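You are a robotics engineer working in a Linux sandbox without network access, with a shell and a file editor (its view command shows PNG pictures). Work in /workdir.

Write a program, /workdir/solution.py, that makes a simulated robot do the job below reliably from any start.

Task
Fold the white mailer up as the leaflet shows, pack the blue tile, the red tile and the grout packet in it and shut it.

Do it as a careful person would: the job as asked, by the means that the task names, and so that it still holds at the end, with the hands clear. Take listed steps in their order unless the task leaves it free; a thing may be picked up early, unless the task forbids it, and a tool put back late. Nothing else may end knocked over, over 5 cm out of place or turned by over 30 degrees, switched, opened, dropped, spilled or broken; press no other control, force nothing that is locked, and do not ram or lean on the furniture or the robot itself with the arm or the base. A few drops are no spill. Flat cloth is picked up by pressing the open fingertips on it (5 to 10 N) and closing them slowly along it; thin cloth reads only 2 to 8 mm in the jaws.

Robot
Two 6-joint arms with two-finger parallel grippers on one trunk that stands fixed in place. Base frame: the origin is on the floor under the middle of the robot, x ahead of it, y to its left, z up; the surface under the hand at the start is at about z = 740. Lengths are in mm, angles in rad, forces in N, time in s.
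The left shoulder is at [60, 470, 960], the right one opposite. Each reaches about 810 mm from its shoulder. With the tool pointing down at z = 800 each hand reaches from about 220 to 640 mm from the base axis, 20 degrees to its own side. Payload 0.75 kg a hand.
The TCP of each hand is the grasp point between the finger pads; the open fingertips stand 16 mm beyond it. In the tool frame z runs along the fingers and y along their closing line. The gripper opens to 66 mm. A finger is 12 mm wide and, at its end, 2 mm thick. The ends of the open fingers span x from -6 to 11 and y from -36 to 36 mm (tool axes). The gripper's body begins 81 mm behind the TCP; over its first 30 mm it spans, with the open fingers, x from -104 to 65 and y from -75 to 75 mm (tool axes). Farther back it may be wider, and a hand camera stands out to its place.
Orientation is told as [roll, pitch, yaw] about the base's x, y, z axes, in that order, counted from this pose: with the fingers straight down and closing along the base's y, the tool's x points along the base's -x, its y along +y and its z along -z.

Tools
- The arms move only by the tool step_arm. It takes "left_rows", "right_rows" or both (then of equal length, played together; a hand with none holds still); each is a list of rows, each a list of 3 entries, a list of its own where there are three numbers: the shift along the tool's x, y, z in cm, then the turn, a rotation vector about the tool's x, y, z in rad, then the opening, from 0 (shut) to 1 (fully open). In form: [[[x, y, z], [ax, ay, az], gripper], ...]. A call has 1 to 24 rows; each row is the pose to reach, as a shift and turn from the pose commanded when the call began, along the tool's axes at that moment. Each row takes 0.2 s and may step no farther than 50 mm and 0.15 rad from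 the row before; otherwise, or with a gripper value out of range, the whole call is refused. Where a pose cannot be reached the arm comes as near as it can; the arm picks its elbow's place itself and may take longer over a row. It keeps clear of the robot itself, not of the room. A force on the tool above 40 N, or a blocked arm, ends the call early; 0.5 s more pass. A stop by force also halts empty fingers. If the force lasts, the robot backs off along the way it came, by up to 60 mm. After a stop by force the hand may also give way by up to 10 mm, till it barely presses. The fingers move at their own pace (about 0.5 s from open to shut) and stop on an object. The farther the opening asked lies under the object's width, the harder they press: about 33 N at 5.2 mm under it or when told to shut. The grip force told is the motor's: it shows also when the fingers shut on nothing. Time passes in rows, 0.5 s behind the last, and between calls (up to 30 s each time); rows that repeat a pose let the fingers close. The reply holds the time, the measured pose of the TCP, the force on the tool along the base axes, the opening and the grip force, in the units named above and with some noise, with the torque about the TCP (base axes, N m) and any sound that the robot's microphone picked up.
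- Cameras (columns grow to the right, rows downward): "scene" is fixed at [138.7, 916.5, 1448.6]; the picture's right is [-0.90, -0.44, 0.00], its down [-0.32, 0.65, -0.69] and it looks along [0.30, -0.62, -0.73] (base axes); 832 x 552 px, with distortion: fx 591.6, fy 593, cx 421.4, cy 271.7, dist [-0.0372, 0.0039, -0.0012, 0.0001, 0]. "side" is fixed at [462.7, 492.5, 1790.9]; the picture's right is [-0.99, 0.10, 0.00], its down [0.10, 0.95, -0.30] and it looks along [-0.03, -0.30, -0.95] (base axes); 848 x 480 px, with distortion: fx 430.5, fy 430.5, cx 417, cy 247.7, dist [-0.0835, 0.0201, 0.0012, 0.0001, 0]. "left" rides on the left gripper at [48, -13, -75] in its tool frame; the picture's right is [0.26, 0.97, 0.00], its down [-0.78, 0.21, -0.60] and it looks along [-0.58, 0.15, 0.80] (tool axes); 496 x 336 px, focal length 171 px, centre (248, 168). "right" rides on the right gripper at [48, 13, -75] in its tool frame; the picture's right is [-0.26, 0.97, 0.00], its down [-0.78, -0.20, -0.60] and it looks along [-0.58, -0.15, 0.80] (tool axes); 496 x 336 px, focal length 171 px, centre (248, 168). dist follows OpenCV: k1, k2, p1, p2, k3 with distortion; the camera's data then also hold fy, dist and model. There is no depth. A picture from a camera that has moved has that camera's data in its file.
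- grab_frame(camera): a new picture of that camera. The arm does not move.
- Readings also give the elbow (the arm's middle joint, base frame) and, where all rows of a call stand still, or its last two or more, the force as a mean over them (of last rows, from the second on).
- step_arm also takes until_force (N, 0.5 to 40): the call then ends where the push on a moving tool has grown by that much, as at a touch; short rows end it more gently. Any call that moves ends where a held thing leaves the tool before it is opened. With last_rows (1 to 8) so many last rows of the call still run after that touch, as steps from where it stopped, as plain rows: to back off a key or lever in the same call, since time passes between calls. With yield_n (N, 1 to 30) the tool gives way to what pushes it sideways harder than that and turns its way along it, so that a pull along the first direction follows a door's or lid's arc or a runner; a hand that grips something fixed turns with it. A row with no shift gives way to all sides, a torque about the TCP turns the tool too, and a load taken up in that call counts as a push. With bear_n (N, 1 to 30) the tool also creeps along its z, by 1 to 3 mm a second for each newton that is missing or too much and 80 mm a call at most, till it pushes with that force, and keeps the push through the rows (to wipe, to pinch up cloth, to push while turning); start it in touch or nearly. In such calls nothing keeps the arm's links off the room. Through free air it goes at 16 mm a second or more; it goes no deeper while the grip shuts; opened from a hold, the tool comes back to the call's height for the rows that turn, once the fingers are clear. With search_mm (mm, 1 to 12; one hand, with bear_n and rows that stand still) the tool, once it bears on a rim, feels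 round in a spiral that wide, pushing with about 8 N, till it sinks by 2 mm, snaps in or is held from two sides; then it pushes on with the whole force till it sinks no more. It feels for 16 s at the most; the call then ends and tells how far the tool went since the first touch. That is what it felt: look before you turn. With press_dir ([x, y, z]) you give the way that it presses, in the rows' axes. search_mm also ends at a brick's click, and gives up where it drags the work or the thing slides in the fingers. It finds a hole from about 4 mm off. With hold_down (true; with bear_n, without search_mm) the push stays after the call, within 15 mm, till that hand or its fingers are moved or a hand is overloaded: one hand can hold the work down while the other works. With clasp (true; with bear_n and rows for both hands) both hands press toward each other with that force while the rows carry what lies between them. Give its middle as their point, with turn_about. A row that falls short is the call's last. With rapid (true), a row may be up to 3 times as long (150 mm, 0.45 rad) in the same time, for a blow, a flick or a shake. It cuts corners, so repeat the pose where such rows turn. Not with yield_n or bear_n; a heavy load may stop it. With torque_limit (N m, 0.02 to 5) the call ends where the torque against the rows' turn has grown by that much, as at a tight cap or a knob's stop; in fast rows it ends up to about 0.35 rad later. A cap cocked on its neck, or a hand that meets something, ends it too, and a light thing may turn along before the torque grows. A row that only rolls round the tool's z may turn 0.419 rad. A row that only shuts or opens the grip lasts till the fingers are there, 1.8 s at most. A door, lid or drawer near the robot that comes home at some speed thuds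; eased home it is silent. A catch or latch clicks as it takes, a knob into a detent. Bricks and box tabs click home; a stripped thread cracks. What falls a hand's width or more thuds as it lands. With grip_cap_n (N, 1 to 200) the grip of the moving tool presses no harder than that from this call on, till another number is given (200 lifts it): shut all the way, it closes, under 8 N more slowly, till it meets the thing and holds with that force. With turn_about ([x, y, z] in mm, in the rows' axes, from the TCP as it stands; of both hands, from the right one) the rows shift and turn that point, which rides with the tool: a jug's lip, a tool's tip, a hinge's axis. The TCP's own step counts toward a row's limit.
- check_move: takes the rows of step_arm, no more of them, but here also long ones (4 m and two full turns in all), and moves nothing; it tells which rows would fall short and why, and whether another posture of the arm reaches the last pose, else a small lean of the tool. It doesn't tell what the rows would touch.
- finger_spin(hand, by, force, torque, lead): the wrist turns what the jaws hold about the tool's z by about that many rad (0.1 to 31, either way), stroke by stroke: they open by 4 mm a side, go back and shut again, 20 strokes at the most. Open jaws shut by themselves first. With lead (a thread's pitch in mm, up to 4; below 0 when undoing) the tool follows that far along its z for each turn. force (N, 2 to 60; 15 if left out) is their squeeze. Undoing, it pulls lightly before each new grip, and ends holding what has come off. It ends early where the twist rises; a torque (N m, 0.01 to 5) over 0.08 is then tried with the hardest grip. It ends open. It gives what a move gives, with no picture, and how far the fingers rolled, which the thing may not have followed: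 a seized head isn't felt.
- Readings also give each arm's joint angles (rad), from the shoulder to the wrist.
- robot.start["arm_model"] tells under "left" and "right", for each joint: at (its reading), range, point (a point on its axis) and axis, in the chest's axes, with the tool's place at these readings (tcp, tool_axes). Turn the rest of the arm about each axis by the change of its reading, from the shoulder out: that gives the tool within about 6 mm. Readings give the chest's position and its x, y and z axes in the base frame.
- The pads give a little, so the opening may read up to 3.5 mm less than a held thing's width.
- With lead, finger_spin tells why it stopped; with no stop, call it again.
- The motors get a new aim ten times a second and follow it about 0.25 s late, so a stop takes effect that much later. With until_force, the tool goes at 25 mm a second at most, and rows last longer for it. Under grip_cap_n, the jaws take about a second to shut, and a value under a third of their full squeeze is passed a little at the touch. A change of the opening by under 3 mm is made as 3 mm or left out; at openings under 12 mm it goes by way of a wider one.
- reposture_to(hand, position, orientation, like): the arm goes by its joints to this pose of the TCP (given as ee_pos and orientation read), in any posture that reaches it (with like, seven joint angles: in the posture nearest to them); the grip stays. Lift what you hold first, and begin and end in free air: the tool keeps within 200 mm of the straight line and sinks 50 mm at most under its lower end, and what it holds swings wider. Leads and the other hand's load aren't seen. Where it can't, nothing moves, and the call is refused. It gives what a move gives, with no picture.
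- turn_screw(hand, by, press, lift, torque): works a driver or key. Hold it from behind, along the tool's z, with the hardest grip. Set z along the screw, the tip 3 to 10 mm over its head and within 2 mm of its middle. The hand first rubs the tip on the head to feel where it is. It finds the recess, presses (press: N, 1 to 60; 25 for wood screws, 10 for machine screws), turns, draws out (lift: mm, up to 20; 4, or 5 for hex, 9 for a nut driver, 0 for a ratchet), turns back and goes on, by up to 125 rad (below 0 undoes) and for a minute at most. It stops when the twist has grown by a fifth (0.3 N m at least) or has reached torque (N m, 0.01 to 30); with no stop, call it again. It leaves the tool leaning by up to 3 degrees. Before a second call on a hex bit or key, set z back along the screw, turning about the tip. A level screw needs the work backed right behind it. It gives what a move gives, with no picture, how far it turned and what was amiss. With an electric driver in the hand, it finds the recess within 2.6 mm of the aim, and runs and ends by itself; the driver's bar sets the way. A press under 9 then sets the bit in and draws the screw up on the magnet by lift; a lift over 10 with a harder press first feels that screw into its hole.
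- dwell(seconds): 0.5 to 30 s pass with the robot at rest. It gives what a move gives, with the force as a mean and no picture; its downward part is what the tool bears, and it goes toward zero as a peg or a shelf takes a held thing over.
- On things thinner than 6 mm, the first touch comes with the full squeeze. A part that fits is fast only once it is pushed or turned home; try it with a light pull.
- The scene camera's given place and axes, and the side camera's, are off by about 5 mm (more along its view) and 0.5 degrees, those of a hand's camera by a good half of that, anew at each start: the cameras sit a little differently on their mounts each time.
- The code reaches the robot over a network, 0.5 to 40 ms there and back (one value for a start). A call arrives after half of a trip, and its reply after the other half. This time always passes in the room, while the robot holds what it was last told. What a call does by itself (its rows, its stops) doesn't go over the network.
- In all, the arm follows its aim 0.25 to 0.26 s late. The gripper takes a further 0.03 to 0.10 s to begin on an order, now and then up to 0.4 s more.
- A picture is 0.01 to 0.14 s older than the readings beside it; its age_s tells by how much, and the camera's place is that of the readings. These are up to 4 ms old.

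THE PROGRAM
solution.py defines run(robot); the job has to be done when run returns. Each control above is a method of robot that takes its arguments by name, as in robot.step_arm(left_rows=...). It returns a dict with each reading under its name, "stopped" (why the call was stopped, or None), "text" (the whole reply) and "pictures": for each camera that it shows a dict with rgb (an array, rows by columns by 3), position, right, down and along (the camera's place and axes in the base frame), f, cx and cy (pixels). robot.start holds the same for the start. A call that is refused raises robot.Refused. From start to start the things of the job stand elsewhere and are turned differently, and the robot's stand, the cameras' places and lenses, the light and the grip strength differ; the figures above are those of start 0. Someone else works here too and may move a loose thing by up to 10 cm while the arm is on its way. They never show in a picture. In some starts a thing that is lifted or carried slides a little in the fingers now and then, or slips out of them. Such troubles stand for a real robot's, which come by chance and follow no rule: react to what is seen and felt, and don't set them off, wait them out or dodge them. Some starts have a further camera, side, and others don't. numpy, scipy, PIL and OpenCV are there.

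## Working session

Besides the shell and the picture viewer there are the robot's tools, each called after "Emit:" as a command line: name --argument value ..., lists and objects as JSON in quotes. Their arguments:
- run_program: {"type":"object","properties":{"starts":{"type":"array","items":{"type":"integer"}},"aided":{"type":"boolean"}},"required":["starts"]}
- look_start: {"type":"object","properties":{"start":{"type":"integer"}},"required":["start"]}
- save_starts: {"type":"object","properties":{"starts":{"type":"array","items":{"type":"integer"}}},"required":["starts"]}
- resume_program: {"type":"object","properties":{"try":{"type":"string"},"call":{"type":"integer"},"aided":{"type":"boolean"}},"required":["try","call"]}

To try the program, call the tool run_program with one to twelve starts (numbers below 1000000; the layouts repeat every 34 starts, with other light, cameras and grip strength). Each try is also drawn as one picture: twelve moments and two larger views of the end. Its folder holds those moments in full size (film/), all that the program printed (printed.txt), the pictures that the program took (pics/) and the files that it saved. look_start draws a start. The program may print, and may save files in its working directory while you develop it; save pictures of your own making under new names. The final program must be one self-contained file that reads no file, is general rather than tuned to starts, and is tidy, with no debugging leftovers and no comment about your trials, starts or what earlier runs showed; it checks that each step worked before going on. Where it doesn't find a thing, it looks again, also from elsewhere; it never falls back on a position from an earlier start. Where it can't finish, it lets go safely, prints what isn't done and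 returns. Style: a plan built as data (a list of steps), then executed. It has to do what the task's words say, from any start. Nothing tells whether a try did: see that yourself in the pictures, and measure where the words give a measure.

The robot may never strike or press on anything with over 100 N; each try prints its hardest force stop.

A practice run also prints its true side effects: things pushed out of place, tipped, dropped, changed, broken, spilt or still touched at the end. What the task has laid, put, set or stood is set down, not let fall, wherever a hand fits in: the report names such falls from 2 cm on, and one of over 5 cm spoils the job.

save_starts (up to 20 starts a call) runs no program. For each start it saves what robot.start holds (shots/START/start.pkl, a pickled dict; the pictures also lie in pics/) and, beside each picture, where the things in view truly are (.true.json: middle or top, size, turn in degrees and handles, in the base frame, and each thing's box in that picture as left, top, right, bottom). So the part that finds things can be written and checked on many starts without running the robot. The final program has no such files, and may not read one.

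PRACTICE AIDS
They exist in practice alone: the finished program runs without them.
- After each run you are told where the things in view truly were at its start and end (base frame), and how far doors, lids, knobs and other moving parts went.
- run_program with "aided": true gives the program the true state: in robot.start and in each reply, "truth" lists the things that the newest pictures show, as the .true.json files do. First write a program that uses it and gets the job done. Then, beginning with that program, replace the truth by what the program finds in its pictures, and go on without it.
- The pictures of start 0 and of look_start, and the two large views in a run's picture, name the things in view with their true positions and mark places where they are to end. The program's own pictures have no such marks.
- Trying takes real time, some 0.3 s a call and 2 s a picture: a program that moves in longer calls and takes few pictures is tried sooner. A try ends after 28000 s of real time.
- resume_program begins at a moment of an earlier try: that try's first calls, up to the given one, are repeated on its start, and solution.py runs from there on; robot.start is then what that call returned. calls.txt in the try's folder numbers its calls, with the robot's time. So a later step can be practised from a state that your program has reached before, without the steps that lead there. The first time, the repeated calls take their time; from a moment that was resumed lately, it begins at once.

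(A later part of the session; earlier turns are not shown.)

```bash
cd /workdir; sed -n 430,830p dev/core.py
```

```text
def dot_blank():
    """Points spread over the flat blank, and their panels."""
    grid = np.mgrid[-240:241:15, -135:316:15].reshape(2, -1).T
    grid = grid[panel_at(grid) >= 0]
    return np.r_[MARK_POINT[::2, :2], grid], np.r_[MARK_PANEL[::2], panel_at(grid)]


DOT_POINT, DOT_PANEL = dot_blank()


def card_cloud(panels, without=()):
    """Points spread over the mailer, but for some of its panels."""
    keep = ~np.isin(DOT_PANEL, [NAMES.index(name) for name in without])
    frames = np.array([panels[name] for name in NAMES])[DOT_PANEL[keep]]
    return np.einsum("nij,nj->ni", frames[:, :3, :2], DOT_POINT[keep]) + frames[:, :3, 3]


def cast(frames, eye, targets):
    """Where the rays from the eye meet each panel, as a share of the way to their targets."""
    origin = np.einsum("pji,pj->pi", frames[:, :3, :3], eye - frames[:, :3, 3])[:, None]
    rays = (targets - eye) @ frames[:, :3, :3]
    share = -origin[..., 2] / np.where(np.abs(rays[..., 2]) < 1e-9, 1e-9, rays[..., 2])
    hit = panel_at(origin[..., :2] + share[..., None] * rays[..., :2]) == np.arange(len(frames))[:, None]
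    return np.where(hit & (share > 0), share, np.inf)


def visible_marks(view, camera, panels):
    """The marks that a view shows: index, place, pixel, normal in the picture, kind of edge and weight."""
    picture, eye = view.picture, camera[:3, 3]
    frames = np.array([panels[name] for name in NAMES])
    axes = frames[MARK_PANEL, :3, :3]
    points, tangents, outward = (np.einsum("nij,nj->ni", axes, v) for v in (MARK_POINT, MARK_TANGENT, MARK_OUTWARD))
    points = points + frames[MARK_PANEL, :3, 3]
    distance = np.linalg.norm(points - eye, axis=1)
    rays = (points - eye) / distance[:, None]
    points -= CARD / 2 * axes[:, :, 2] * np.sign(dot(axes[:, :, 2], rays))[:, None]
    aside = np.cross(tangents, rays)
    pixels = project(picture, camera, points)
    index = np.nonzero((rays @ camera[:3, 2] > 0.35) & in_frame(picture, pixels) & (dot(aside, aside) > 0.06))[0]
    index = index[~view.hidden[pixels[index, 1].round().astype(int), pixels[index, 0].round().astype(int)]]
    points, pixels, distance, sort = points[index], pixels[index], distance[index], MARK_SORT[index]
    aside = unit(aside[index]) * np.where(dot(aside, outward)[index] < 0, -1, 1)[:, None]
    keep = np.ones(len(index), bool)
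    for k in (-1, 0, 1):
        shares = cast(frames, eye, points + k * aside * np.maximum(2.5 * distance / picture["f"], 2.5)[:, None])
        shares[MARK_PANEL[index], np.arange(len(index))] = np.inf
        behind = (shares.min(0) - 1) * distance
        keep &= behind > (-9 if k else -2.5)
    backdrop = np.abs(dot(frames[shares.argmin(0), :3, 2], axes[index, :, 2]))
    flatness = np.array([0] + [panels[name][:3, 2] @ panels[PANELS[name][0]][:3, 2] for name in CREASES])
    on_card = (sort == CUT) & np.isfinite(behind)
    keep &= ~(on_card & (behind < 12) & (backdrop > 0.9)) & ~((sort == FOLD) & (flatness[MARK_PANEL[index]] > 0.85))
    kinds = np.where(sort == SLOT, GROOVE, np.where(on_card | (sort == FOLD), STEP, FALLING))
    along = project(picture, camera, points + tangents[index]) - pixels
    normals = unit(along)[:, ::-1] * [1, -1]
    normals *= np.sign(dot(project(picture, camera, points + aside) - pixels, normals))[:, None]
    weights = np.minimum(1.25 * np.linalg.norm(along, axis=1), 1)
    return tuple(a[keep] for a in (index, points, pixels, normals, kinds, weights))


class View:
    """A picture, with the joint angles of the arm that took it and what the robot hides in it."""

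    def __init__(self, name, picture, q, hidden):
        self.name, self.picture, self.q, self.hidden = name, picture, q, hidden
        self.grey = cv2.GaussianBlur(picture["rgb"][:, :, 1:].mean(2).astype(np.float32), (0, 0), 0.6)


class Belief:
    """A Gaussian estimate of the mailer's place and creases, and of the arms' and cameras' errors."""

    PARTS = {"left": slice(22, 46), "right": slice(46, 70), "scene": slice(70, 76), "side": slice(76, 82)}

    def __init__(self, arms):
        self.arms = arms
        self.mean = np.zeros(82)
        self.mean[2] = TABLE
        fixed_camera = np.r_[[6] * 3, [0.6 * DEG] * 3]
        self.cov = np.diag(np.r_[[0.02] * 3, [1e-4] * 19, ARM_SPREAD, ARM_SPREAD, fixed_camera, fixed_camera] ** 2)
        self.seen = self.matched = np.zeros(len(NAMES))

    def base(self, mean=None):
        x = self.mean if mean is None else mean
        return pose(turn([x[3], x[4], 0]) @ about_z(x[5]), x[:3])

    def angles(self, mean=None):
        return dict(zip(CREASES, (self.mean if mean is None else mean)[6:22] / DEG))

    def panels(self, mean=None):
        return unfold(self.base(mean), self.angles(mean))

    def errors(self, hand):
        return self.mean[self.PARTS[hand]]

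    def reset(self, index, value, spread):
        if value is not None:
            self.mean[index] = value
        self.cov[index, :] = self.cov[:, index] = 0
        self.cov[index, index] = spread ** 2

    def expect(self, crease, angle=None, spread=5.0):
        self.reset(6 + CREASES.index(crease), None if angle is None else angle * DEG, spread * DEG)

    def spread(self, crease):
        return np.sqrt(np.diag(self.cov)[6 + CREASES.index(crease)]) / DEG

    def shake(self, shift, degrees):
        """Allows for the mailer having slid over the table."""
        self.cov[[0, 1, 5], [0, 1, 5]] += np.array([shift, shift, degrees * DEG]) ** 2

    def camera(self, view, mean=None, wobble=np.zeros(6)):
        """A view's true camera pose, and the point that its errors turn about."""
        errors = (self.mean if mean is None else mean)[self.PARTS[view.name]]
        if view.q is None:
            centre = view.picture["position"]
            return nudge(errors + wobble, centre) @ camera_pose(view.picture), centre
        arm = self.arms[view.name]
        tool = arm.true_pose(view.q, errors)
        return nudge(wobble, place(tool, TIP)) @ tool @ arm.mount, place(tool, TIP)

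    def fit(self, views, reaches=(10, 7, 5, 3.5, 2.5, 2.5), learn=False, guess=None, wobble=1.0):
        """Updates the estimate from the mailer's edges in some views; with learn, the errors too."""
        free = np.r_[np.arange(82 if learn else 22), 82 + np.arange(6 * len(views))]
        prior = np.r_[self.mean, np.zeros(6 * len(views))]
        cov = np.diag(np.r_[np.zeros(82), np.tile([0.4] * 3 + [0.15 * DEG] * 3, len(views)) * wobble] ** 2)
        cov[:82, :82] = self.cov
        information = np.linalg.inv(cov[np.ix_(free, free)])
        x = prior.copy()
        if guess is not None:
            x[:len(guess)] = guess
        for reach in reaches:
            panels = self.panels(x)
            pivots = np.array([place(panels[name], [*PANELS[name][1], 0]) for name in CREASES])
            axes = np.array([panels[name][:3, :2] @ PANELS[name][2] for name in CREASES])
            found = []
            for k, view in enumerate(views):
                own = slice(82 + 6 * k, 88 + 6 * k)
                camera, centre = self.camera(view, x, x[own])
                index, points, pixels, normals, kinds, density = visible_marks(view, camera, panels)
                if not len(index):
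                    continue
                offsets, weights = edge_candidates(view.grey, pixels, normals, kinds, reach)
                slope = np.stack([dot(project(view.picture, camera, points + 0.1 * e) - pixels, normals) * 10
                                  for e in np.eye(3)], 1)
                jacobian = np.zeros((len(index), len(x)))
                jacobian[:, :6] = np.c_[slope, np.cross(points - x[:3], slope)]
                jacobian[:, 6:22] = (np.cross(points, slope) @ axes.T - slope @ np.cross(axes, pivots).T) \
                    * CARRIED_BY[MARK_PANEL[index]]
                jacobian[:, own] = -np.c_[slope, np.cross(points - centre, slope)]
                jacobian[:, self.PARTS[view.name]] = jacobian[:, own] @ (
                    np.eye(6) if view.q is None else self.arms[view.name].error_jacobian(view.q))
                found.append((jacobian[:, free], offsets, weights * density[:, None], MARK_PANEL[index]))
            if not found:
                self.seen = self.matched = np.zeros(len(NAMES))
                return 0.0
            jacobian, offsets, weights, owners = map(np.concatenate, zip(*found))
            step, normal, good = robust_step(jacobian, offsets, weights, information,
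                                             information @ (prior - x)[free], reach)
            x[free] += step
        count = 82 if learn else 22
        self.mean, self.wobble = x[:82], x[82:].reshape(-1, 6)
        self.cov[:count, :] = self.cov[:, :count] = 0
        self.cov[:count, :count] = np.linalg.inv(normal)[:count, :count]
        self.seen = np.bincount(owners, minlength=len(NAMES))
        self.matched = np.bincount(owners[good], minlength=len(NAMES))
        return good.mean()


# ------------------------------------------------------------------- robot


class Failure(Exception):
    """A step could not be done."""


class Slip(Failure):
    """What a hand held has left its fingers."""


class Rig:
    """The robot, moved by where its fingertips truly are."""

    def __init__(self, robot):
        self.robot = robot
        self.arms = {name: Arm(name, robot.start) for name in ("left", "right")}
        self.fixed = [name for name in ("scene", "side") if name in robot.start["pictures"]]
        self.belief = Belief(self.arms)

    def read(self, reply):
        for arm in self.arms.values():
            arm.read(reply)

    def tool(self, hand):
        return self.arms[hand].true_pose(self.arms[hand].q, self.belief.errors(hand))

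    def aimed(self, hand):
        return self.arms[hand].true_pose(self.arms[hand].aim, self.belief.errors(hand))

    def anchor(self, hand, lift=10):
        """Commands an absolute pose, so that the commanded pose is known exactly."""
        arm = self.arms[hand]
        arm.command = pose(None, [0, 0, lift]) @ arm.forward(arm.q)
        arm.aim = arm.solve(arm.command, arm.q)
        self.read(self.robot.reposture_to(
            hand=hand, position=arm.command[:3, 3].tolist(),
            orientation=Rotation.from_matrix(arm.command[:3, :3] @ DOWN).as_euler("xyz").tolist()))

    def solids(self, hand):
        """Convex solids that hold the hand and its arm."""
        arm, tool = self.arms[hand], self.tool(hand)
        parts = []
        for side in (1, -1):
            cuts = finger_cuts(arm.width, side)
            parts += [place(tool, np.r_[a, b]) for a, b in zip(cuts, cuts[1:])]
        body = [place(tool, CUBE * half + centre) for centre, half in BODY]
        joints = arm.links(arm.q)[1]
        return parts, body + [np.r_[CUBE * 38 + a, CUBE * 38 + b] for a, b in zip(joints[1:3], joints[2:4])]

    def cloud(self, hand):
        """Points spread over a hand and its arm."""
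        fingers, body = self.solids(hand)
        shares = np.linspace(0, 1, 5)[:, None, None, None]
        return np.unique(np.concatenate(fingers + [(shares * c + (1 - shares) * c[:, None]).reshape(-1, 3)
                                                   for c in body]).round(), axis=0)

    def gap(self, hand, q, opening, points):
        """The least distance of an arm from some points, from the table and from the robot's stand."""
        if (q < LOWER).any() or (q > UPPER).any():
            return -np.inf
        arm = self.arms[hand]
        tool = arm.true_pose(q, self.belief.errors(hand))
        centres, halves = hand_boxes(opening)
        corners = centres[:, None] + CUBE * halves[:, None]
        corners = place(tool, np.concatenate([corners, corners * [1, -1, 1]], 1))
        elbow, wrist = arm.links(q)[1][2:4]
        hull = np.r_[corners.reshape(-1, 3), np.linspace(elbow, wrist, 9) - [30, 0, 30]]
        gaps = [corners[-len(BODY):, :, 2].min() + 8 - TABLE, corners[..., 2].min() + 20 - TABLE,
                np.maximum(hull[:, 0] - STAND_FRONT, hull[:, 2] - STAND_TOP).min()]
        share = np.clip((points - elbow) @ (wrist - elbow) / FOREARM ** 2, 0, 1)[:, None]
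        gaps.append(np.linalg.norm(points - elbow - share * (wrist - elbow), axis=1).min(initial=np.inf) - 40)
        local = place(inverse(tool), points)
        local[:, 1] = np.abs(local[:, 1])
        local = local[(np.abs(local - [-25, 0, -100]) < [150, 140, 175]).all(1)]
        outside = np.abs(local[:, None] - centres) - halves
        gaps.append((np.linalg.norm(np.maximum(outside, 0), axis=2) + np.minimum(outside.max(2), 0)).min(initial=60))
        return min(gaps)

    def view(self, name):
        picture = self.robot.grab_frame(camera=name)["pictures"][name]
        view = View(name, picture, self.arms[name].q.copy() if name in self.arms else None, None)
        solids = []
        for hand in self.arms:
            fingers, body = self.solids(hand)
            solids += fingers if hand == name else fingers + body
        view.hidden = hull_mask(picture, self.belief.camera(view)[0], solids, 5)
        return view

    def line(self, hand, targets, speed=30.0, point=TIP):
        """Rows of joint angles and opening that lead straight through (pose, opening) targets."""
        arm, errors = self.arms[hand], self.belief.errors(hand)
        rows, start, q, opening = [], self.aimed(hand), arm.aim, arm.opening
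        for target, wanted in targets:
            opening = opening if wanted is None else wanted
            count = max(np.linalg.norm(place(target, point) - place(start, point)) / speed,
                        np.linalg.norm(turn_of(start[:3, :3].T @ target[:3, :3])) / min(0.13, speed / 60), 0.5)
            for share in np.linspace(0, 1, int(np.ceil(count)) + 1)[1:]:
                q = arm.follow(blend(start, target, share, point), errors, q)
                rows.append((q, opening))
            start = target
        return rows

    def play(self, plans, push=None, **options):
        """Runs rows of joint angles, commanding past them by what the joints will fall short."""
        length = max(map(len, plans.values()))
        self.heard = ""
        commands = {hand: [] for hand in plans}
        last = {hand: self.arms[hand].solve(self.arms[hand].command, self.arms[hand].aim) for hand in plans}
        for k in range(length):
            goals, pieces = {}, 1
            for hand, rows in plans.items():
                arm = self.arms[hand]
                q, arm.opening = rows[min(k, len(rows) - 1)]
                if (q < LOWER).any() or (q > UPPER).any():
                    raise Failure(f"the {hand} arm cannot reach that far")
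                arm.heading = np.clip(arm.heading + (q - arm.aim) / 0.001, -1, 1)
                arm.trim *= np.exp(-np.abs(q - arm.aim) / 0.1)
                arm.aim = q
                goals[hand] = q + arm.shortfall(q, arm.heading) + arm.trim
                if push and hand in push:
                    goals[hand] = goals[hand] + 1e-3 * np.asarray(push[hand]) @ arm.jacobian(q)[:3] / STIFFNESS
                step = inverse(arm.forward(last[hand])) @ arm.forward(goals[hand])
                pieces = max(pieces, np.linalg.norm(step[:3, 3]) / 45, np.linalg.norm(turn_of(step[:3, :3])) / 0.14,
                             np.abs(goals[hand] - last[hand]).max() / 0.2)
            for hand, goal in goals.items():
                arm = self.arms[hand]
                commands[hand] += [(arm.forward(q), arm.opening)
                                   for q in np.linspace(last[hand], goal, int(np.ceil(pieces)) + 1)[1:]]
            last = goals
        for first in range(0, len(next(iter(commands.values()))), 24):
            rows = {}
            for hand in plans:
                arm, chunk = self.arms[hand], commands[hand][first:first + 24]
                steps = [(inverse(arm.command) @ command, opening) for command, opening in chunk]
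                rows[hand + "_rows"] = [[(step[:3, 3] / 10).tolist(), turn_of(step[:3, :3]).tolist(),
                                         float(np.clip(opening / OPEN, 0, 1))] for step, opening in steps]
                arm.command = chunk[-1][0]
            reply = self.robot.step_arm(**rows, **options)
            self.read(reply)
            self.heard += reply["text"]
            if reply["stopped"] or "out of reach" in reply["text"]:
                for hand in plans:
                    arm = self.arms[hand]
                    arm.aim, arm.command = arm.q.copy(), arm.forward(arm.q)
                reason = reply["stopped"] or "out of reach"
                raise (Slip if "left the tool" in reason else Failure)(reason)
        for arm in map(self.arms.get, plans):
            arm.aim = arm.solve(arm.forward(arm.aim), arm.q)

    def move(self, hand, targets, opening=None, speed=30.0, point=TIP, rest=0, push=None, **options):
        if isinstance(targets, np.ndarray):
            targets = [targets]
        rows = self.line(hand, [t if isinstance(t, tuple) else (t, opening) for t in targets], speed, point)
        self.play({hand: rows + rows[-1:] * rest}, None if push is None else {hand: push}, **options)

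    def postures(self, hand, path):
        """Rows of joint angles along some poses, for each way of turning the wrist that gets through."""
        arm, errors = self.arms[hand], self.belief.errors(hand)
        poses, stops = path[:1], [0]
        for a, b in zip(path, path[1:]):
            count = int(np.linalg.norm(turn_of(a[:3, :3].T @ b[:3, :3])) / 0.12) + 1
            poses = poses + [blend(a, b, share, TIP) for share in np.linspace(0, 1, count + 1)[1:]]
            stops.append(len(poses) - 1)
        first = arm.solve(poses[0], arm.aim)
        for q in (first, first * [1, 1, 1, 1, -1, 1] - np.pi * np.sign(first) * [0, 0, 0, 1, 0, 1]):
            q = arm.joints_for(poses[0], errors, q)
            rows = np.array([q := arm.follow(target, errors, q) for target in poses])
            if ((rows > LOWER + 0.04) & (rows < UPPER - 0.04)).all() and (rows[:, 2] > ELBOW_SET + 0.15).all() \
                    and (np.abs(np.diff(rows, axis=0)) < 1.5).all() and abs(rows[0, 4]) > 0.1:
                yield rows[stops]

    def routes(self, hand, target, goal):
        """Ways to a pose as rows of joint angles, from the most direct to the highest."""
        arm, errors = self.arms[hand], self.belief.errors(hand)

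        def rise(frame, q, height, back):
            rows = [q]
            for lift in np.arange(20, height - place(frame, TIP)[2] + 20, 20):
                raised = pose(None, [*(-back * min(lift, 100) * frame[:2, 2]), lift]) @ frame
                wrist = place(raised, [0, 0, -HAND]) - arm.shoulder
                spare = np.sqrt(max(UPPER_ARM + FOREARM - 15, 0) ** 2 - wrist[2] ** 2) - np.hypot(*wrist[:2])
                raised[:2, 3] += unit(wrist[:2]) * min(spare, 0)
                rows.append(arm.follow(raised, errors, rows[-1]))
            return rows

        for height, back in product(TABLE + np.array([0, 80, 130, 180, 230, 290, 350]), (0, 1.5)):
            up, down = rise(self.aimed(hand), arm.aim, height, back), rise(target, goal, height, back)[::-1]
            count = int(np.abs((down[0] - up[-1]) * [1.6, 1.6, 1.3, 1, 1, 1]).max() / 0.1) + 1
            yield up[1:] + list(np.linspace(up[-1], down[0], count + 1)[1:]) + down[1:]

    def travel(self, hand, target, opening=None, points=np.zeros((0, 3)), rest=0, then=()):
        """Takes a hand to a pose, clear of some points and of the other arm, and ready for further poses."""
        arm = self.arms[hand]
        opening = arm.opening if opening is None else opening
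        points = np.r_[points, self.cloud(OTHER[hand])]
        posture = next(self.postures(hand, [target, *then]), None)
        if posture is None:
            raise Failure(f"the {hand} arm cannot reach that far")
        ends = [(q, self.gap(hand, q, opening, points)) for q in (arm.aim, posture[0])]
        if ends[1][1] < 0:
            raise Failure(f"the {hand} hand has no room there")
        for rows in self.routes(hand, target, posture[0]):
            if all(self.gap(hand, q, opening, points) >= min([18] + [gap - 2 + 20 * np.abs(q - end).max()
                                                                     for end, gap in ends]) for q in rows):
                return self.play({hand: [(q, opening) for q in rows + rows[-1:] * rest]})
        raise Failure(f"the {hand} hand finds no clear way")

    def grip(self, hand, opening, **options):
        self.play({hand: [(self.arms[hand].aim, opening)]}, **options)

    def miss(self, hand, point=TIP):
        return place(self.aimed(hand), point) - place(self.tool(hand), point)

    def settle(self, hand, tolerance=0.8, tries=3):
        """Trims the command, in free air, until the fingertips are where they were aimed."""
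        arm = self.arms[hand]
        for _ in range(tries):
            if np.linalg.norm(self.miss(hand)) < tolerance:
                return
            error = arm.aim - arm.q
            arm.heading = np.where(np.abs(error) > 0.0015, np.sign(error), arm.heading)
            arm.trim += 0.8 * error
            self.grip(hand, arm.opening)


def hand_pose(base, position, pointing, closing, point=TIP):
    """The tool's pose from where a point of it lies, where it points and its y axis, all in a frame."""
    z = unit(pointing)
    y = unit(closing - z * np.dot(closing, z))
    rotation = np.c_[np.cross(y, z), y, z]
    return base @ pose(rotation, position - rotation @ point)
```

```bash
cd /workdir; cat dev/exp.py dev/common.py dev/harness.py dev/dry.py last
```

```text
from common import *
def run(robot): session(robot,main)
def main(H,rig,at):
    if rig is None: rig=calibrate(H); at='cal'
    J=rig.__dict__.setdefault('job',Aided(rig)); b=rig.belief
    P=[('cal',),('hold',J.hold_blank),('lfe',J.fold_ear,'left','front'),('lbe',J.fold_ear,'left','back'),('rbe',J.fold_ear,'right','back'),('rfe',J.fold_ear,'right','front'),
       ('lside',J.crease_left_side),('f1',J.raise_wall,'front',55),('front',J.raise_wall,'front',91),('hfront',J.hold_front),('b1',J.raise_wall,'back',60),('back',J.raise_wall,'back',91),('hback',J.hold_back),('lid',J.lay_lid_back),('lroll',J.roll_side,'left')]
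    for n,f,*a in P[[p[0] for p in P].index(at)+1:]: f(*a); mark(rig,n)
from harness import *
import harness
def lean(tilt,az): return np.array([np.sin(tilt*DEG)*np.cos(az*DEG),np.sin(tilt*DEG)*np.sin(az*DEG),-np.cos(tilt*DEG)])
def tool_at(p,tilt,az,spin):
    R=turn(np.array([np.sin(az*DEG),-np.cos(az*DEG),0])*tilt*DEG)@about_z(spin*DEG)@DOWN; return pose(R,p-R@TIP)
def calibrate(H):
    rig=Rig(H); b=rig.belief
    for h in rig.arms: rig.anchor(h)
    m=H.th['white mailer']; b.reset(0,m['centre'][0],.5); b.reset(1,m['centre'][1],.5); b.reset(5,m['yaw']*DEG,.3*DEG); B=b.base()
    for hand,other,park,spots in (('left','right',[300,-250,1000],[((0,0,150),0,0,0),((0,120,90),20,180,80),((80,0,70),35,-90,-60),((-120,30,60),35,90,60),((0,-20,60),35,180,-130),((-150,0,50),45,-90,-90),((0,60,60),10,0,20)]),
                           ('right','left',[350,620,1000],[((200,0,150),30,60,60),((170,0,80),45,70,120),((170,0,80),45,40,0),((200,0,50),40,90,70)])):
        rig.travel(other,pose(DOWN,park)); views=[]
        for p,t,a,s in spots:
            rig.travel(hand,tool_at(place(B,p),t,a,s),rest=2); views.append(rig.view(hand))
        arm=rig.arms[hand]; m0=arm.mount; arm.mount=seat_camera(m0,[v.picture for v in views],arm.width); say('mount',arm.mount[:3,3]-m0[:3,3],turn_of(arm.mount[:3,:3]@m0[:3,:3].T)/DEG)
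        say([int(100*b.fit([v],(24,16,12,8,6,4,3,2.5),True)) for v in views],b.errors(hand)[:3],b.errors(hand)[3:12]/DEG)
    rig.travel('right',pose(DOWN,[300,-250,1000]))
    say([round(b.fit([rig.view(c)],(16,12,8,6,4,3,2.5),True),2) for c in rig.fixed]); rig.move('left',pose(DOWN,[380,420,900]),speed=40); est(rig); mark(rig,'cal')
    return rig

def sync(H,rig,look='left'):
    b=rig.belief; m=H.th['white mailer']; b.reset(0,m['centre'][0],1.5); b.reset(1,m['centre'][1],1.5); b.reset(5,m['yaw']*DEG,.7*DEG)
    for k,v in H.angles(False).items(): b.expect(k,v,.3)
    if look: b.fit([rig.view(look)],(5,3,2.5))
def on_panel(b,name,uv,pointing,sign=1,point=TIP,w=0,**ang):
    a=b.angles(); a.update({k.replace('_',' '):v for k,v in ang.items()})
    return hand_pose(unfold(b.base(),a)[name],[*uv,w],pointing,np.array([0,0,sign*1.]),point)
def along(b,name,uv,d,sign=1,point=TIP,w=0,**ang):
    """tool on a panel, pointing as near to d (box frame) as the panel's plane allows"""
    a=b.angles(); a.update({k.replace('_',' '):v for k,v in ang.items()})
    F=unfold(b.base(),a)[name]; p=(b.base()[:3,:3]@np.array(d,float))@F[:3,:3]; p[2]=0
    return hand_pose(F,[*uv,w],p,np.array([0,0,sign*1.]),point)
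import plan
from plan import *
class Aided(Job):
    def look(self,*cams):
        H=harness.H; rig=self.rig; b=self.belief
        if H.rb.__class__.__name__=='Mock': return
        vs=[]; A={}
        for c in cams: vs.append(snap(rig,c,'look')); A.update(H.angles())
        m=H.th['white mailer']; b.reset(0,m['centre'][0],1.); b.reset(1,m['centre'][1],1.); b.reset(5,m['yaw']*DEG,.5*DEG)
        for k,v in A.items(): b.expect(k,v,.3)
        b.fit(vs,(4,3,2.5)); say('look (%d/%d)'%(b.matched.sum(),b.seen.sum()),truth())
    def note(self,tag,hand='left',cam=None):
        if cam: snap(self.rig,cam,tag)
        st(self.rig,tag,hand)
    def chosen(self,best): say('chose %.0f'%best[0],best[1])
    def weighed(self,hand,option,rows,opening,clouds):
        import os
        if os.environ.get('W') and rows is None:
            q=np.array([0,0,1.5,0,1.5,0]); Q=np.array([q:=self.rig.arms[hand].joints_for(t,self.belief.errors(hand),q) for t in clouds]); print(option,'no posture',Q[:,2].min().round(2),Q[:,3],Q[:,4],Q[:,5])
        elif os.environ.get('W'):
            g=np.array([self.rig.gap(hand,q,opening,c) for q,c in zip(rows,clouds)]); k=g.argmin(); P=clouds[k]
            if g.min()>float(os.environ['W']):
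                p=P[np.argmin([self.rig.gap(hand,rows[k],opening,p[None]) for p in P])]; T=self.rig.arms[hand].true_pose(rows[k],self.belief.errors(hand))
                print(option,g.round(),place(inverse(self.belief.base()),p).round(),place(inverse(T),p).round())
import pickle,glob,copy,traceback,time
from core import *
import core
np.set_printoptions(precision=1,suppress=True,linewidth=200)
LONG={'front wall':'front','back wall':'back','lid':'lid','tuck flap':'tuck'}
for s in SIDES: LONG.update({f'{s} outer wall':f'{s} outer',f'{s} wall top':f'{s} rim',f'{s} inner wall':f'{s} inner',f'{s} lid wing':f'{s} wing',f'{s} front ear':f'{s} front ear',f'{s} back ear':f'{s} back ear'})
def short(n): return ''.join(w[0] for w in n.split()) if ' ' in n else n[:1].upper()
def fmt(a,lo=.5): return ' '.join(f'{short(k)}={a[k]:.0f}' for k in CREASES if k in a and abs(a[k])>lo)
class Proxy:
    """counts calls and remembers the truth of practice runs"""
    def __init__(s,robot):
        s.rb=robot; s.start=robot.start; s.Refused=robot.Refused; s.n=0; s.th={}; s.f=open('log.txt','w'); s.log=[]; s.marks={}; s.r=robot.start; s.note(s.r); s.t0=time.time()
    def note(s,r): s.fresh={t['name']:t for t in r.get('truth',[])}; s.th.update(s.fresh)
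    def p(s,*a): print(*a,file=s.f,flush=True)
    def __getattr__(s,name):
        if name.startswith('_'): raise AttributeError(name)
        def call(**k):
            r=getattr(s.rb,name)(**k); s.n+=1; s.note(r)
            if name!='grab_frame' and 'left_ee_pos' in r: s.r=r
            for l in r['text'].split('\n'):
                if not l.startswith(('left_','right_','chest','time_s','taken','left joints','right joints','stops so')): s.p('  >',s.n,l)
            return r
        return call
    def angles(s,fresh=True): return {LONG[n[13:]]:t['now'] for n,t in (s.fresh if fresh else s.th).items() if n[13:] in LONG}
H=None
def say(*a): H.p(H.n,*a)
def truth():
    m=H.th.get('white mailer')
    return '' if m is None else '| T %d %d %d %d t%d '%(*m['centre'],m['yaw'],m['tilt'])+fmt(H.angles())
def st(rig,tag='',hand='left',point=TIP):
    B=rig.belief.base()
    say(tag,'at',place(inverse(B),place(rig.tool(hand),point)),'miss',rig.miss(hand,point)@B[:3,:3],'g',rig.arms[hand].width,'F',(np.array(H.r[hand+'_wrist_force'])@B[:3,:3]).round().astype(int),truth())
def est(rig,tag=''):
    b=rig.belief; say(tag,'E %.0f %.0f %.1f'%(*b.mean[:2],b.mean[5]/DEG),fmt(b.angles()),'(%d/%d)'%(b.matched.sum(),b.seen.sum()),truth())
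def keep(rig,v,tag=''):
    H.log.append(dict(n=H.n,tag=tag,cam=v.name,pic=v.picture,q=v.q,hidden=np.packbits(v.hidden),C=rig.belief.camera(v)[0],mean=rig.belief.mean.copy(),th=dict(H.th),fresh=list(H.fresh),tools={h:(rig.tool(h),rig.arms[h].width) for h in rig.arms})); return v
def snap(rig,cam,tag=''): return keep(rig,rig.view(cam),tag)
def mark(rig,name):
    r=rig.robot; rig.robot=None; H.marks[name]=(H.n,H.r['time_s'],pickle.dumps(rig),dict(H.th)); rig.robot=r; say('MARK',name,'t=%.0f real %.0f'%(H.r['time_s'],time.time()-H.t0))
def resumed(robot):
    """the saved state that belongs to the moment this run resumes from"""
    if robot.start['time_s']<.5: return None,None
    best=None
    for f in sorted(glob.glob('/workdir/runs/*/marks.pkl')):
        for name,(n,t,blob,th) in pickle.load(open(f,'rb')).items():
            if abs(t-robot.start['time_s'])<3:
                try: rig=pickle.loads(blob)
                except Exception: continue
                d=sum(np.linalg.norm(a.forward(a.q)[:3,3]-robot.start[h+'_ee_pos']) for h,a in rig.arms.items())+abs(t-robot.start['time_s'])*3
                if best is None or d<=best[0]: best=(d,name,n,rig,th,f)
    d,name,H.n,rig,th,f=best; H.th={**th,**H.th}; rig.robot=H; say('resumed',f[14:-10],name,round(d,1)); rig.read(robot.start); return rig,name
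def session(robot,main):
    global H
    H=Proxy(robot)
    try: main(H,*resumed(robot))
    except Exception as e: H.p('  File "',' < '.join(f'{f.name}:{f.lineno}' for f in traceback.extract_tb(e.__traceback__)[:0:-1]),repr(e))
    finally:
        pickle.dump(H.log,open('log.pkl','wb')); pickle.dump(H.marks,open('marks.pkl','wb'))
def overlay(e,mean=None,sc=1.,C=None):
    p=e['pic']; im=cv2.resize(p['rgb'][:,:,::-1],None,fx=sc,fy=sc,interpolation=cv2.INTER_CUBIC); b=Belief(None)
    i,X,px,n,kind,w=visible_marks(viewof(e),e['C'] if C is None else C,b.panels(e['mean'] if mean is None else mean))
    for q,k in zip(px,kind): cv2.circle(im,tuple(int(a) for a in ((q+.5)*sc-.5)*16),16,[(0,0,255),(0,200,0),(0,255,255)][k],-1,cv2.LINE_AA,4)
    return im
def viewof(e):
    s=e['pic']['rgb'].shape[:2]; return View(e['cam'],e['pic'],e['q'],np.unpackbits(e['hidden'])[:s[0]*s[1]].reshape(s)>0)
def tile(ims,cols,name='a'):
    ims=ims+[ims[0]*0]*(-len(ims)%cols); cv2.imwrite(f'/workdir/view/{name}.png',np.vstack([np.hstack(ims[i:i+cols]) for i in range(0,len(ims),cols)]))
def load(run,what='log'): return pickle.load(open(glob.glob(f'/workdir/runs/{run:03d}_*')[0]+f'/{what}.pkl','rb'))
"""kinematic stand-in for the robot: catches reach and code errors"""
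import sys,os,json; sys.path.insert(0,'/workdir/dev')
from harness import *
class Mock:
    class Refused(Exception): pass
    def __init__(s,n):
        s.start=pickle.load(open(f'/workdir/shots/{n}/start.pkl','rb')); th={}
        for f in glob.glob(f'/workdir/shots/{n}/pics/*.true.json'):
            for t in json.load(open(f))['things']: th[t['name']]=t
        s.start['truth']=list(th.values()); s.r=dict(s.start,text=''); s.C={}; s.A={h:Arm(h,s.start) for h in SIDES}; s.q={h:s.A[h].q for h in SIDES}
    def put(s,h,M,near=None):
        s.q[h]=s.A[h].solve(M,s.q[h] if near is None else near); j=s.q[h].copy(); j[[0,3,5]]*=SIDES[h]; s.r[h+'_joint angles']=np.insert(j,2,0)
        s.C[h]=M; s.r[h+'_ee_pos']=list(M[:3,3]); s.r[h+'_orientation']=list(Rotation.from_matrix(M[:3,:3]@DOWN).as_euler('xyz'))
    def reposture_to(s,hand,position,orientation,**k): s.put(hand,pose(Rotation.from_euler('xyz',orientation).as_matrix()@DOWN,position)); return dict(s.r)
    def step_arm(s,**k):
        for h in ('left','right'):
            if h+'_rows' in k:
                C=s.C[h]
                for a in k[h+'_rows']: s.put(h,C@pose(turn(a[1]),np.array(a[0])*10))
                s.r[h+'_gripper_width']=a[2]*66; n=len(k[h+'_rows'])
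        s.r['time_s']+=.5+.2*n; return dict(s.r)
    def dwell(s,seconds): return dict(s.r)
    def grab_frame(s,camera): p=s.start['pictures'][camera]; return dict(s.r,pictures={camera:dict(p,rgb=p['rgb']*0)})
def watch():
    play=Rig.play
    def checked(self,plans,*a,**k):
        import inspect
        for h,rows in plans.items():
            P=self.cloud(OTHER[h]); fr=[f for f in inspect.stack() if f.filename.endswith(('plan.py','exp.py'))][0]
            g=min(self.gap(h,q,o,P) for q,o in rows); arm=self.arms[h]
            low=min(place(arm.true_pose(q,self.belief.errors(h)),(BODY[:,None,0]+CUBE*BODY[:,None,1]).reshape(-1,3))[:,2].min() for q,o in rows)-TABLE
            Q=np.array([arm.aim]+[q for q,o in rows]); jump=np.abs(np.diff(Q,axis=0)).max()
            if g<5 or low<3 or jump>.4: print(f'  ! {fr.function}:{fr.lineno} {h} gap {g:.0f} body {low:.0f} jump {jump:.2f}',Q.min(0),Q.max(0))
        return play(self,plans,*a,**k)
    Rig.play=checked
    travel=Rig.travel
    def told(self,hand,target,opening=None,points=np.zeros((0,3)),rest=0,then=()):
        then=list(then)
        try: return travel(self,hand,target,opening,points,rest,then)
        except Failure:
            arm=self.arms[hand]; o=arm.opening if opening is None else opening; Bi=inverse(self.belief.base())
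            for tag,q in [('from',arm.aim)]+[('to',arm.joints_for(t,self.belief.errors(hand),np.array([0,0,1.5,0,1.5,0]))) for t in [target]+then[-1:]]:
                P=np.r_[points,self.cloud(OTHER[hand])]; g=[self.gap(hand,q,o,p[None]) for p in P[::2]]; p=P[::2][np.argmin(g)]; T=arm.true_pose(q,self.belief.errors(hand))
                print(tag,q,'tip',place(Bi@T,TIP),'gap %.0f none %.0f'%(min(g),self.gap(hand,q,o,P[:0])),'box',place(Bi,p),'tool',place(inverse(T),p))
            raise
    Rig.travel=told
if __name__=='__main__':
    watch()
    os.makedirs('/tmp/dry',exist_ok=True); os.chdir('/tmp/dry'); import exp
    m=Mock(int(sys.argv[1]))
    if len(sys.argv)>2:
        n,t,blob,th=load(int(sys.argv[2]),'marks')[sys.argv[3]]; rig=pickle.loads(blob); print('call',n)
        for h,a in rig.arms.items(): m.put(h,a.forward(a.q),a.q); m.C[h]=a.command
        m.r['time_s']=t; m.r['truth']=list(th.values()); m.start=dict(m.r)
    exp.run(m); L=open('log.txt').read(); print(L[L.find('File "')-2:] if 'File "' in L else 'dry ok t=%.0f'%m.r['time_s'])
#!/bin/bash
d=$(ls -d /workdir/runs/* | tail -1); date +%H:%M; cat $d/log.txt | cut -c1-220 | tail -${N:-60}; python3 /workdir/dev/sheet.py - "$@"
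```

```bash
cd /workdir/dev; W=-50 python3 dry.py 5 26 rfe 2>&1 | cut -c1-200 | tail -70
```

```text
call 104
(0, 1) [60. 20. 20.] [ 96. -63.   9.] [  66. -300.   15.]
(0, -1) no posture 2.04 [-0.  -0.   0.6] [0.7 0.6 0.9] [3.1 3.1 2.3]
(-10, 1) [60. 20. 20.] [ 96. -63.   9.] [  56. -300.   15.]
(-10, -1) no posture 2.07 [-0.  -0.   0.6] [0.7 0.6 0.9] [3.1 3.1 2.3]
(1, 0, 0) no posture 1.53 [-0.8 -0.8 -0.9 -0.9 -0.9 -0.6 -0.1  0.3  0.5  0.3 -0.1 -0.6] [1.2 1.2 1.1 1.2 1.2 0.9 0.9 1.2 1.6 1.2 0.9 1. ] [-2.1 -2.1 -2.1 -2.1 -2.2 -2.7  2.9  2.4  2.2  2.4  3.  -2.6]
(1, 0, 15) no posture 1.74 [-1.1 -1.1 -1.2 -1.2 -1.2 -0.9 -3.1 -2.6 -2.4 -2.6  3.1  2.2] [ 1.1  1.   1.   1.   1.   0.7 -0.5 -0.9 -1.3 -0.9 -0.5 -0.6] [-1.9 -1.8 -1.8 -1.8 -1.9 -2.4 -0.3 -0.9 -1.1 -0.
(-1, 0, 0) [41. 19. 30. 47. 60. 60. 60. 60. 60. 60. 60. 60.] [  91. -129.    1.] [ 132. -191.  271.]
(-1, 0, 15) [40. 18. 29. 46. 60. 60. 60. 60. 60. 60. 60. 60.] [  91. -129.    1.] [ 194. -191.  229.]
(0, 1) no posture 1.84 [ 2.9  3.1  0.3  0.2  0.  -0.  -0.1 -0.1  0.  -0.1 -0.4] [0.2 0.4 0.3 0.7 0.9 1.1 1.3 1.1 0.9 0.7 0.5] [-0.3 -0.5  2.2  2.5  2.7  2.8  2.9  2.8  2.7  2.8  3.1]
(0, -1) no posture 1.82 [-0.3 -0.1  0.3  0.2  0.  -0.  -0.1 -0.   0.  -0.1 -0.4] [-0.1 -0.3  0.3  0.7  0.9  1.1  1.3  1.1  1.   0.7  0.5] [-0.3 -0.5 -0.9 -0.7 -0.5 -0.3 -0.3 -0.3 -0.4 -0.3 -0.1]
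(-7, 1) no posture 1.75 [ 2.3  0.5  0.   0.1 -0.  -0.1 -0.1 -0.1 -0.  -0.2 -0.4] [-0.1 -0.1  0.4  0.8  1.   1.2  1.4  1.3  1.1  0.9  0.7] [0.4 2.2 2.6 2.6 2.7 2.8 2.9 2.8 2.8 2.9 3.1]
(-7, -1) [16. 14. 27. 28. 25. 18. 10. 16. 24. 15.  4.] [-155.  -58.   88.] [-29.  39. -36.]
(7, 1) no posture 1.94 [ 2.6  2.9  1.3  0.3  0.1  0.  -0.1 -0.   0.1 -0.1 -0.4] [0.4 0.6 0.2 0.5 0.7 1.  1.2 1.  0.8 0.6 0.4] [-0.2 -0.4  1.3  2.3  2.6  2.7  2.8  2.8  2.6  2.7  3.1]
(7, -1) [-11.  -6.  16.  29.  27.  25.  22.  25.  26.  19.  18.] [  91. -129.    1.] [  67. -178.  112.]
(-14, 1) no posture 1.65 [2.6 1.9 3.  3.1 3.1 3.  3.  3.  3.1 2.9 2.7] [-0.3 -0.1 -0.5 -0.9 -1.1 -1.3 -1.5 -1.4 -1.2 -1.  -0.8] [ 0.1  0.8 -0.4 -0.4 -0.4 -0.3 -0.2 -0.3 -0.3 -0.2 -0. ]
(-14, -1) [28. 24. 19. 25. 19. 11.  3. 11. 17.  9. -0.] [-155.  -58.   88.] [-23.  39. -40.]
(14, 1) [-47. -45. -27.  12.  28.  26.  26.  26.  27.  24.  10.] [  91. -129.    1.] [-67. 178. 103.]
(14, -1) no posture 2.01 [-0.6 -0.4 -1.3 -2.5 -2.9 -3.1  3.1 -3.1 -3.  -3.1 -0.4] [-0.6 -0.8 -0.3 -0.4 -0.6 -0.8 -1.  -0.8 -0.6 -0.4  0.2] [-0.3 -0.4  0.6  2.   2.4  2.7  2.8  2.7  2.5  2.5 -0.2]
(-22, 1) no posture 1.55 [-0.5 -0.7 -0.2 -0.1 -0.1 -0.1 -0.2 -0.1 -0.1 -0.2 -0.4] [0.5 0.4 0.7 1.1 1.3 1.5 1.7 1.5 1.4 1.2 1. ] [-3.  -2.8  2.9  2.8  2.8  2.9  2.9  2.9  2.8  2.9  3.1]
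(-22, -1) [33. 18.  9. 18. 11.  5. -2.  3. 11.  1. -5.] [-172.  -25.  119.] [-35.  44. -86.]
  ! raise_wall:241 left gap 15 body 73 jump 0.69 [-0.6  0.1  1.7 -0.8  0.  -0.5] [-0.3  0.6  2.7  0.1  1.4  0.3]
(0, 1) [  0. -25.   0.  26.  25.  22.   8.] [  91. -122.   30.] [-78. 178.  41.]
(0, -1) [13. 24. 22. 26. 25. 16.  4.] [-168.   56.  111.] [-27.  84. -78.]
(-7, 1) [21. -3. 22. 26. 25. 15.  4.] [  91. -122.   30.] [-71. 178.  55.]
(-7, -1) [27. 25. 22. 26. 25. 11.  4.] [-163.   57.  102.] [-21.  79. -75.]
(7, 1) [-21. -27.  -9.  25.  25.  23.   9.] [  91. -122.   30.] [-80. 178.  31.]
(7, -1) no posture 1.71 [-1.1 -0.7 -1.8 -2.7 -3.   3.1  3.1] [-0.4 -0.5 -0.2 -0.4 -0.7 -1.  -1.3] [ 0.2 -0.2  1.2  2.3  2.7  2.9  2.9]
(-14, 1) [40.  3. 21. 26. 25. 11.  2.] [-163.   57.  102.] [ 16. -79. -77.]
(-14, -1) [39. 24. 20. 26. 20.  6.  0.] [-104.  120.   41.] [-101.   26.  -85.]
(14, 1) [-42. -29. -13.   8.  22.  22.  13.] [  91. -122.   30.] [-81. 178.  61.]
(14, -1) no posture 1.82 [-1.1 -0.8 -1.3 -2.4 -2.9  3.2  3.1] [-0.7 -0.7 -0.3 -0.3 -0.6 -0.8 -1.1] [-0.1 -0.2  0.6  1.9  2.6  2.8  2.9]
(-22, 1) no posture 1.3 [-0.3 -0.4 -0.1 -0.  -0.1 -0.1 -0.2] [0.5 0.3 0.7 1.  1.3 1.6 1.9] [2.9 3.  2.8 2.8 2.9 2.9 3. ]
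(-22, -1) [33. 19. 18. 25. 13.  2. -5.] [-98. 126.  19.] [-108.   21.  -91.]
  ! go:102 left gap 13 body 113 jump 0.54 [-0.7 -0.5  2.2 -0.3  0.3 -2.6] [-0.3  0.1  2.8  1.8  1.  -0.1]
  ! raise_wall:239 left gap -inf body 80 jump 6.18 [-0.7 -0.2  2.8  1.8  0.3 -3.1] [-0.7  0.1  2.8  2.4  0.3  3.1]
  File " play:713 < checked:34 < move:752 < raise_wall:239 < main:8 Failure('the left arm cannot reach that far')
```

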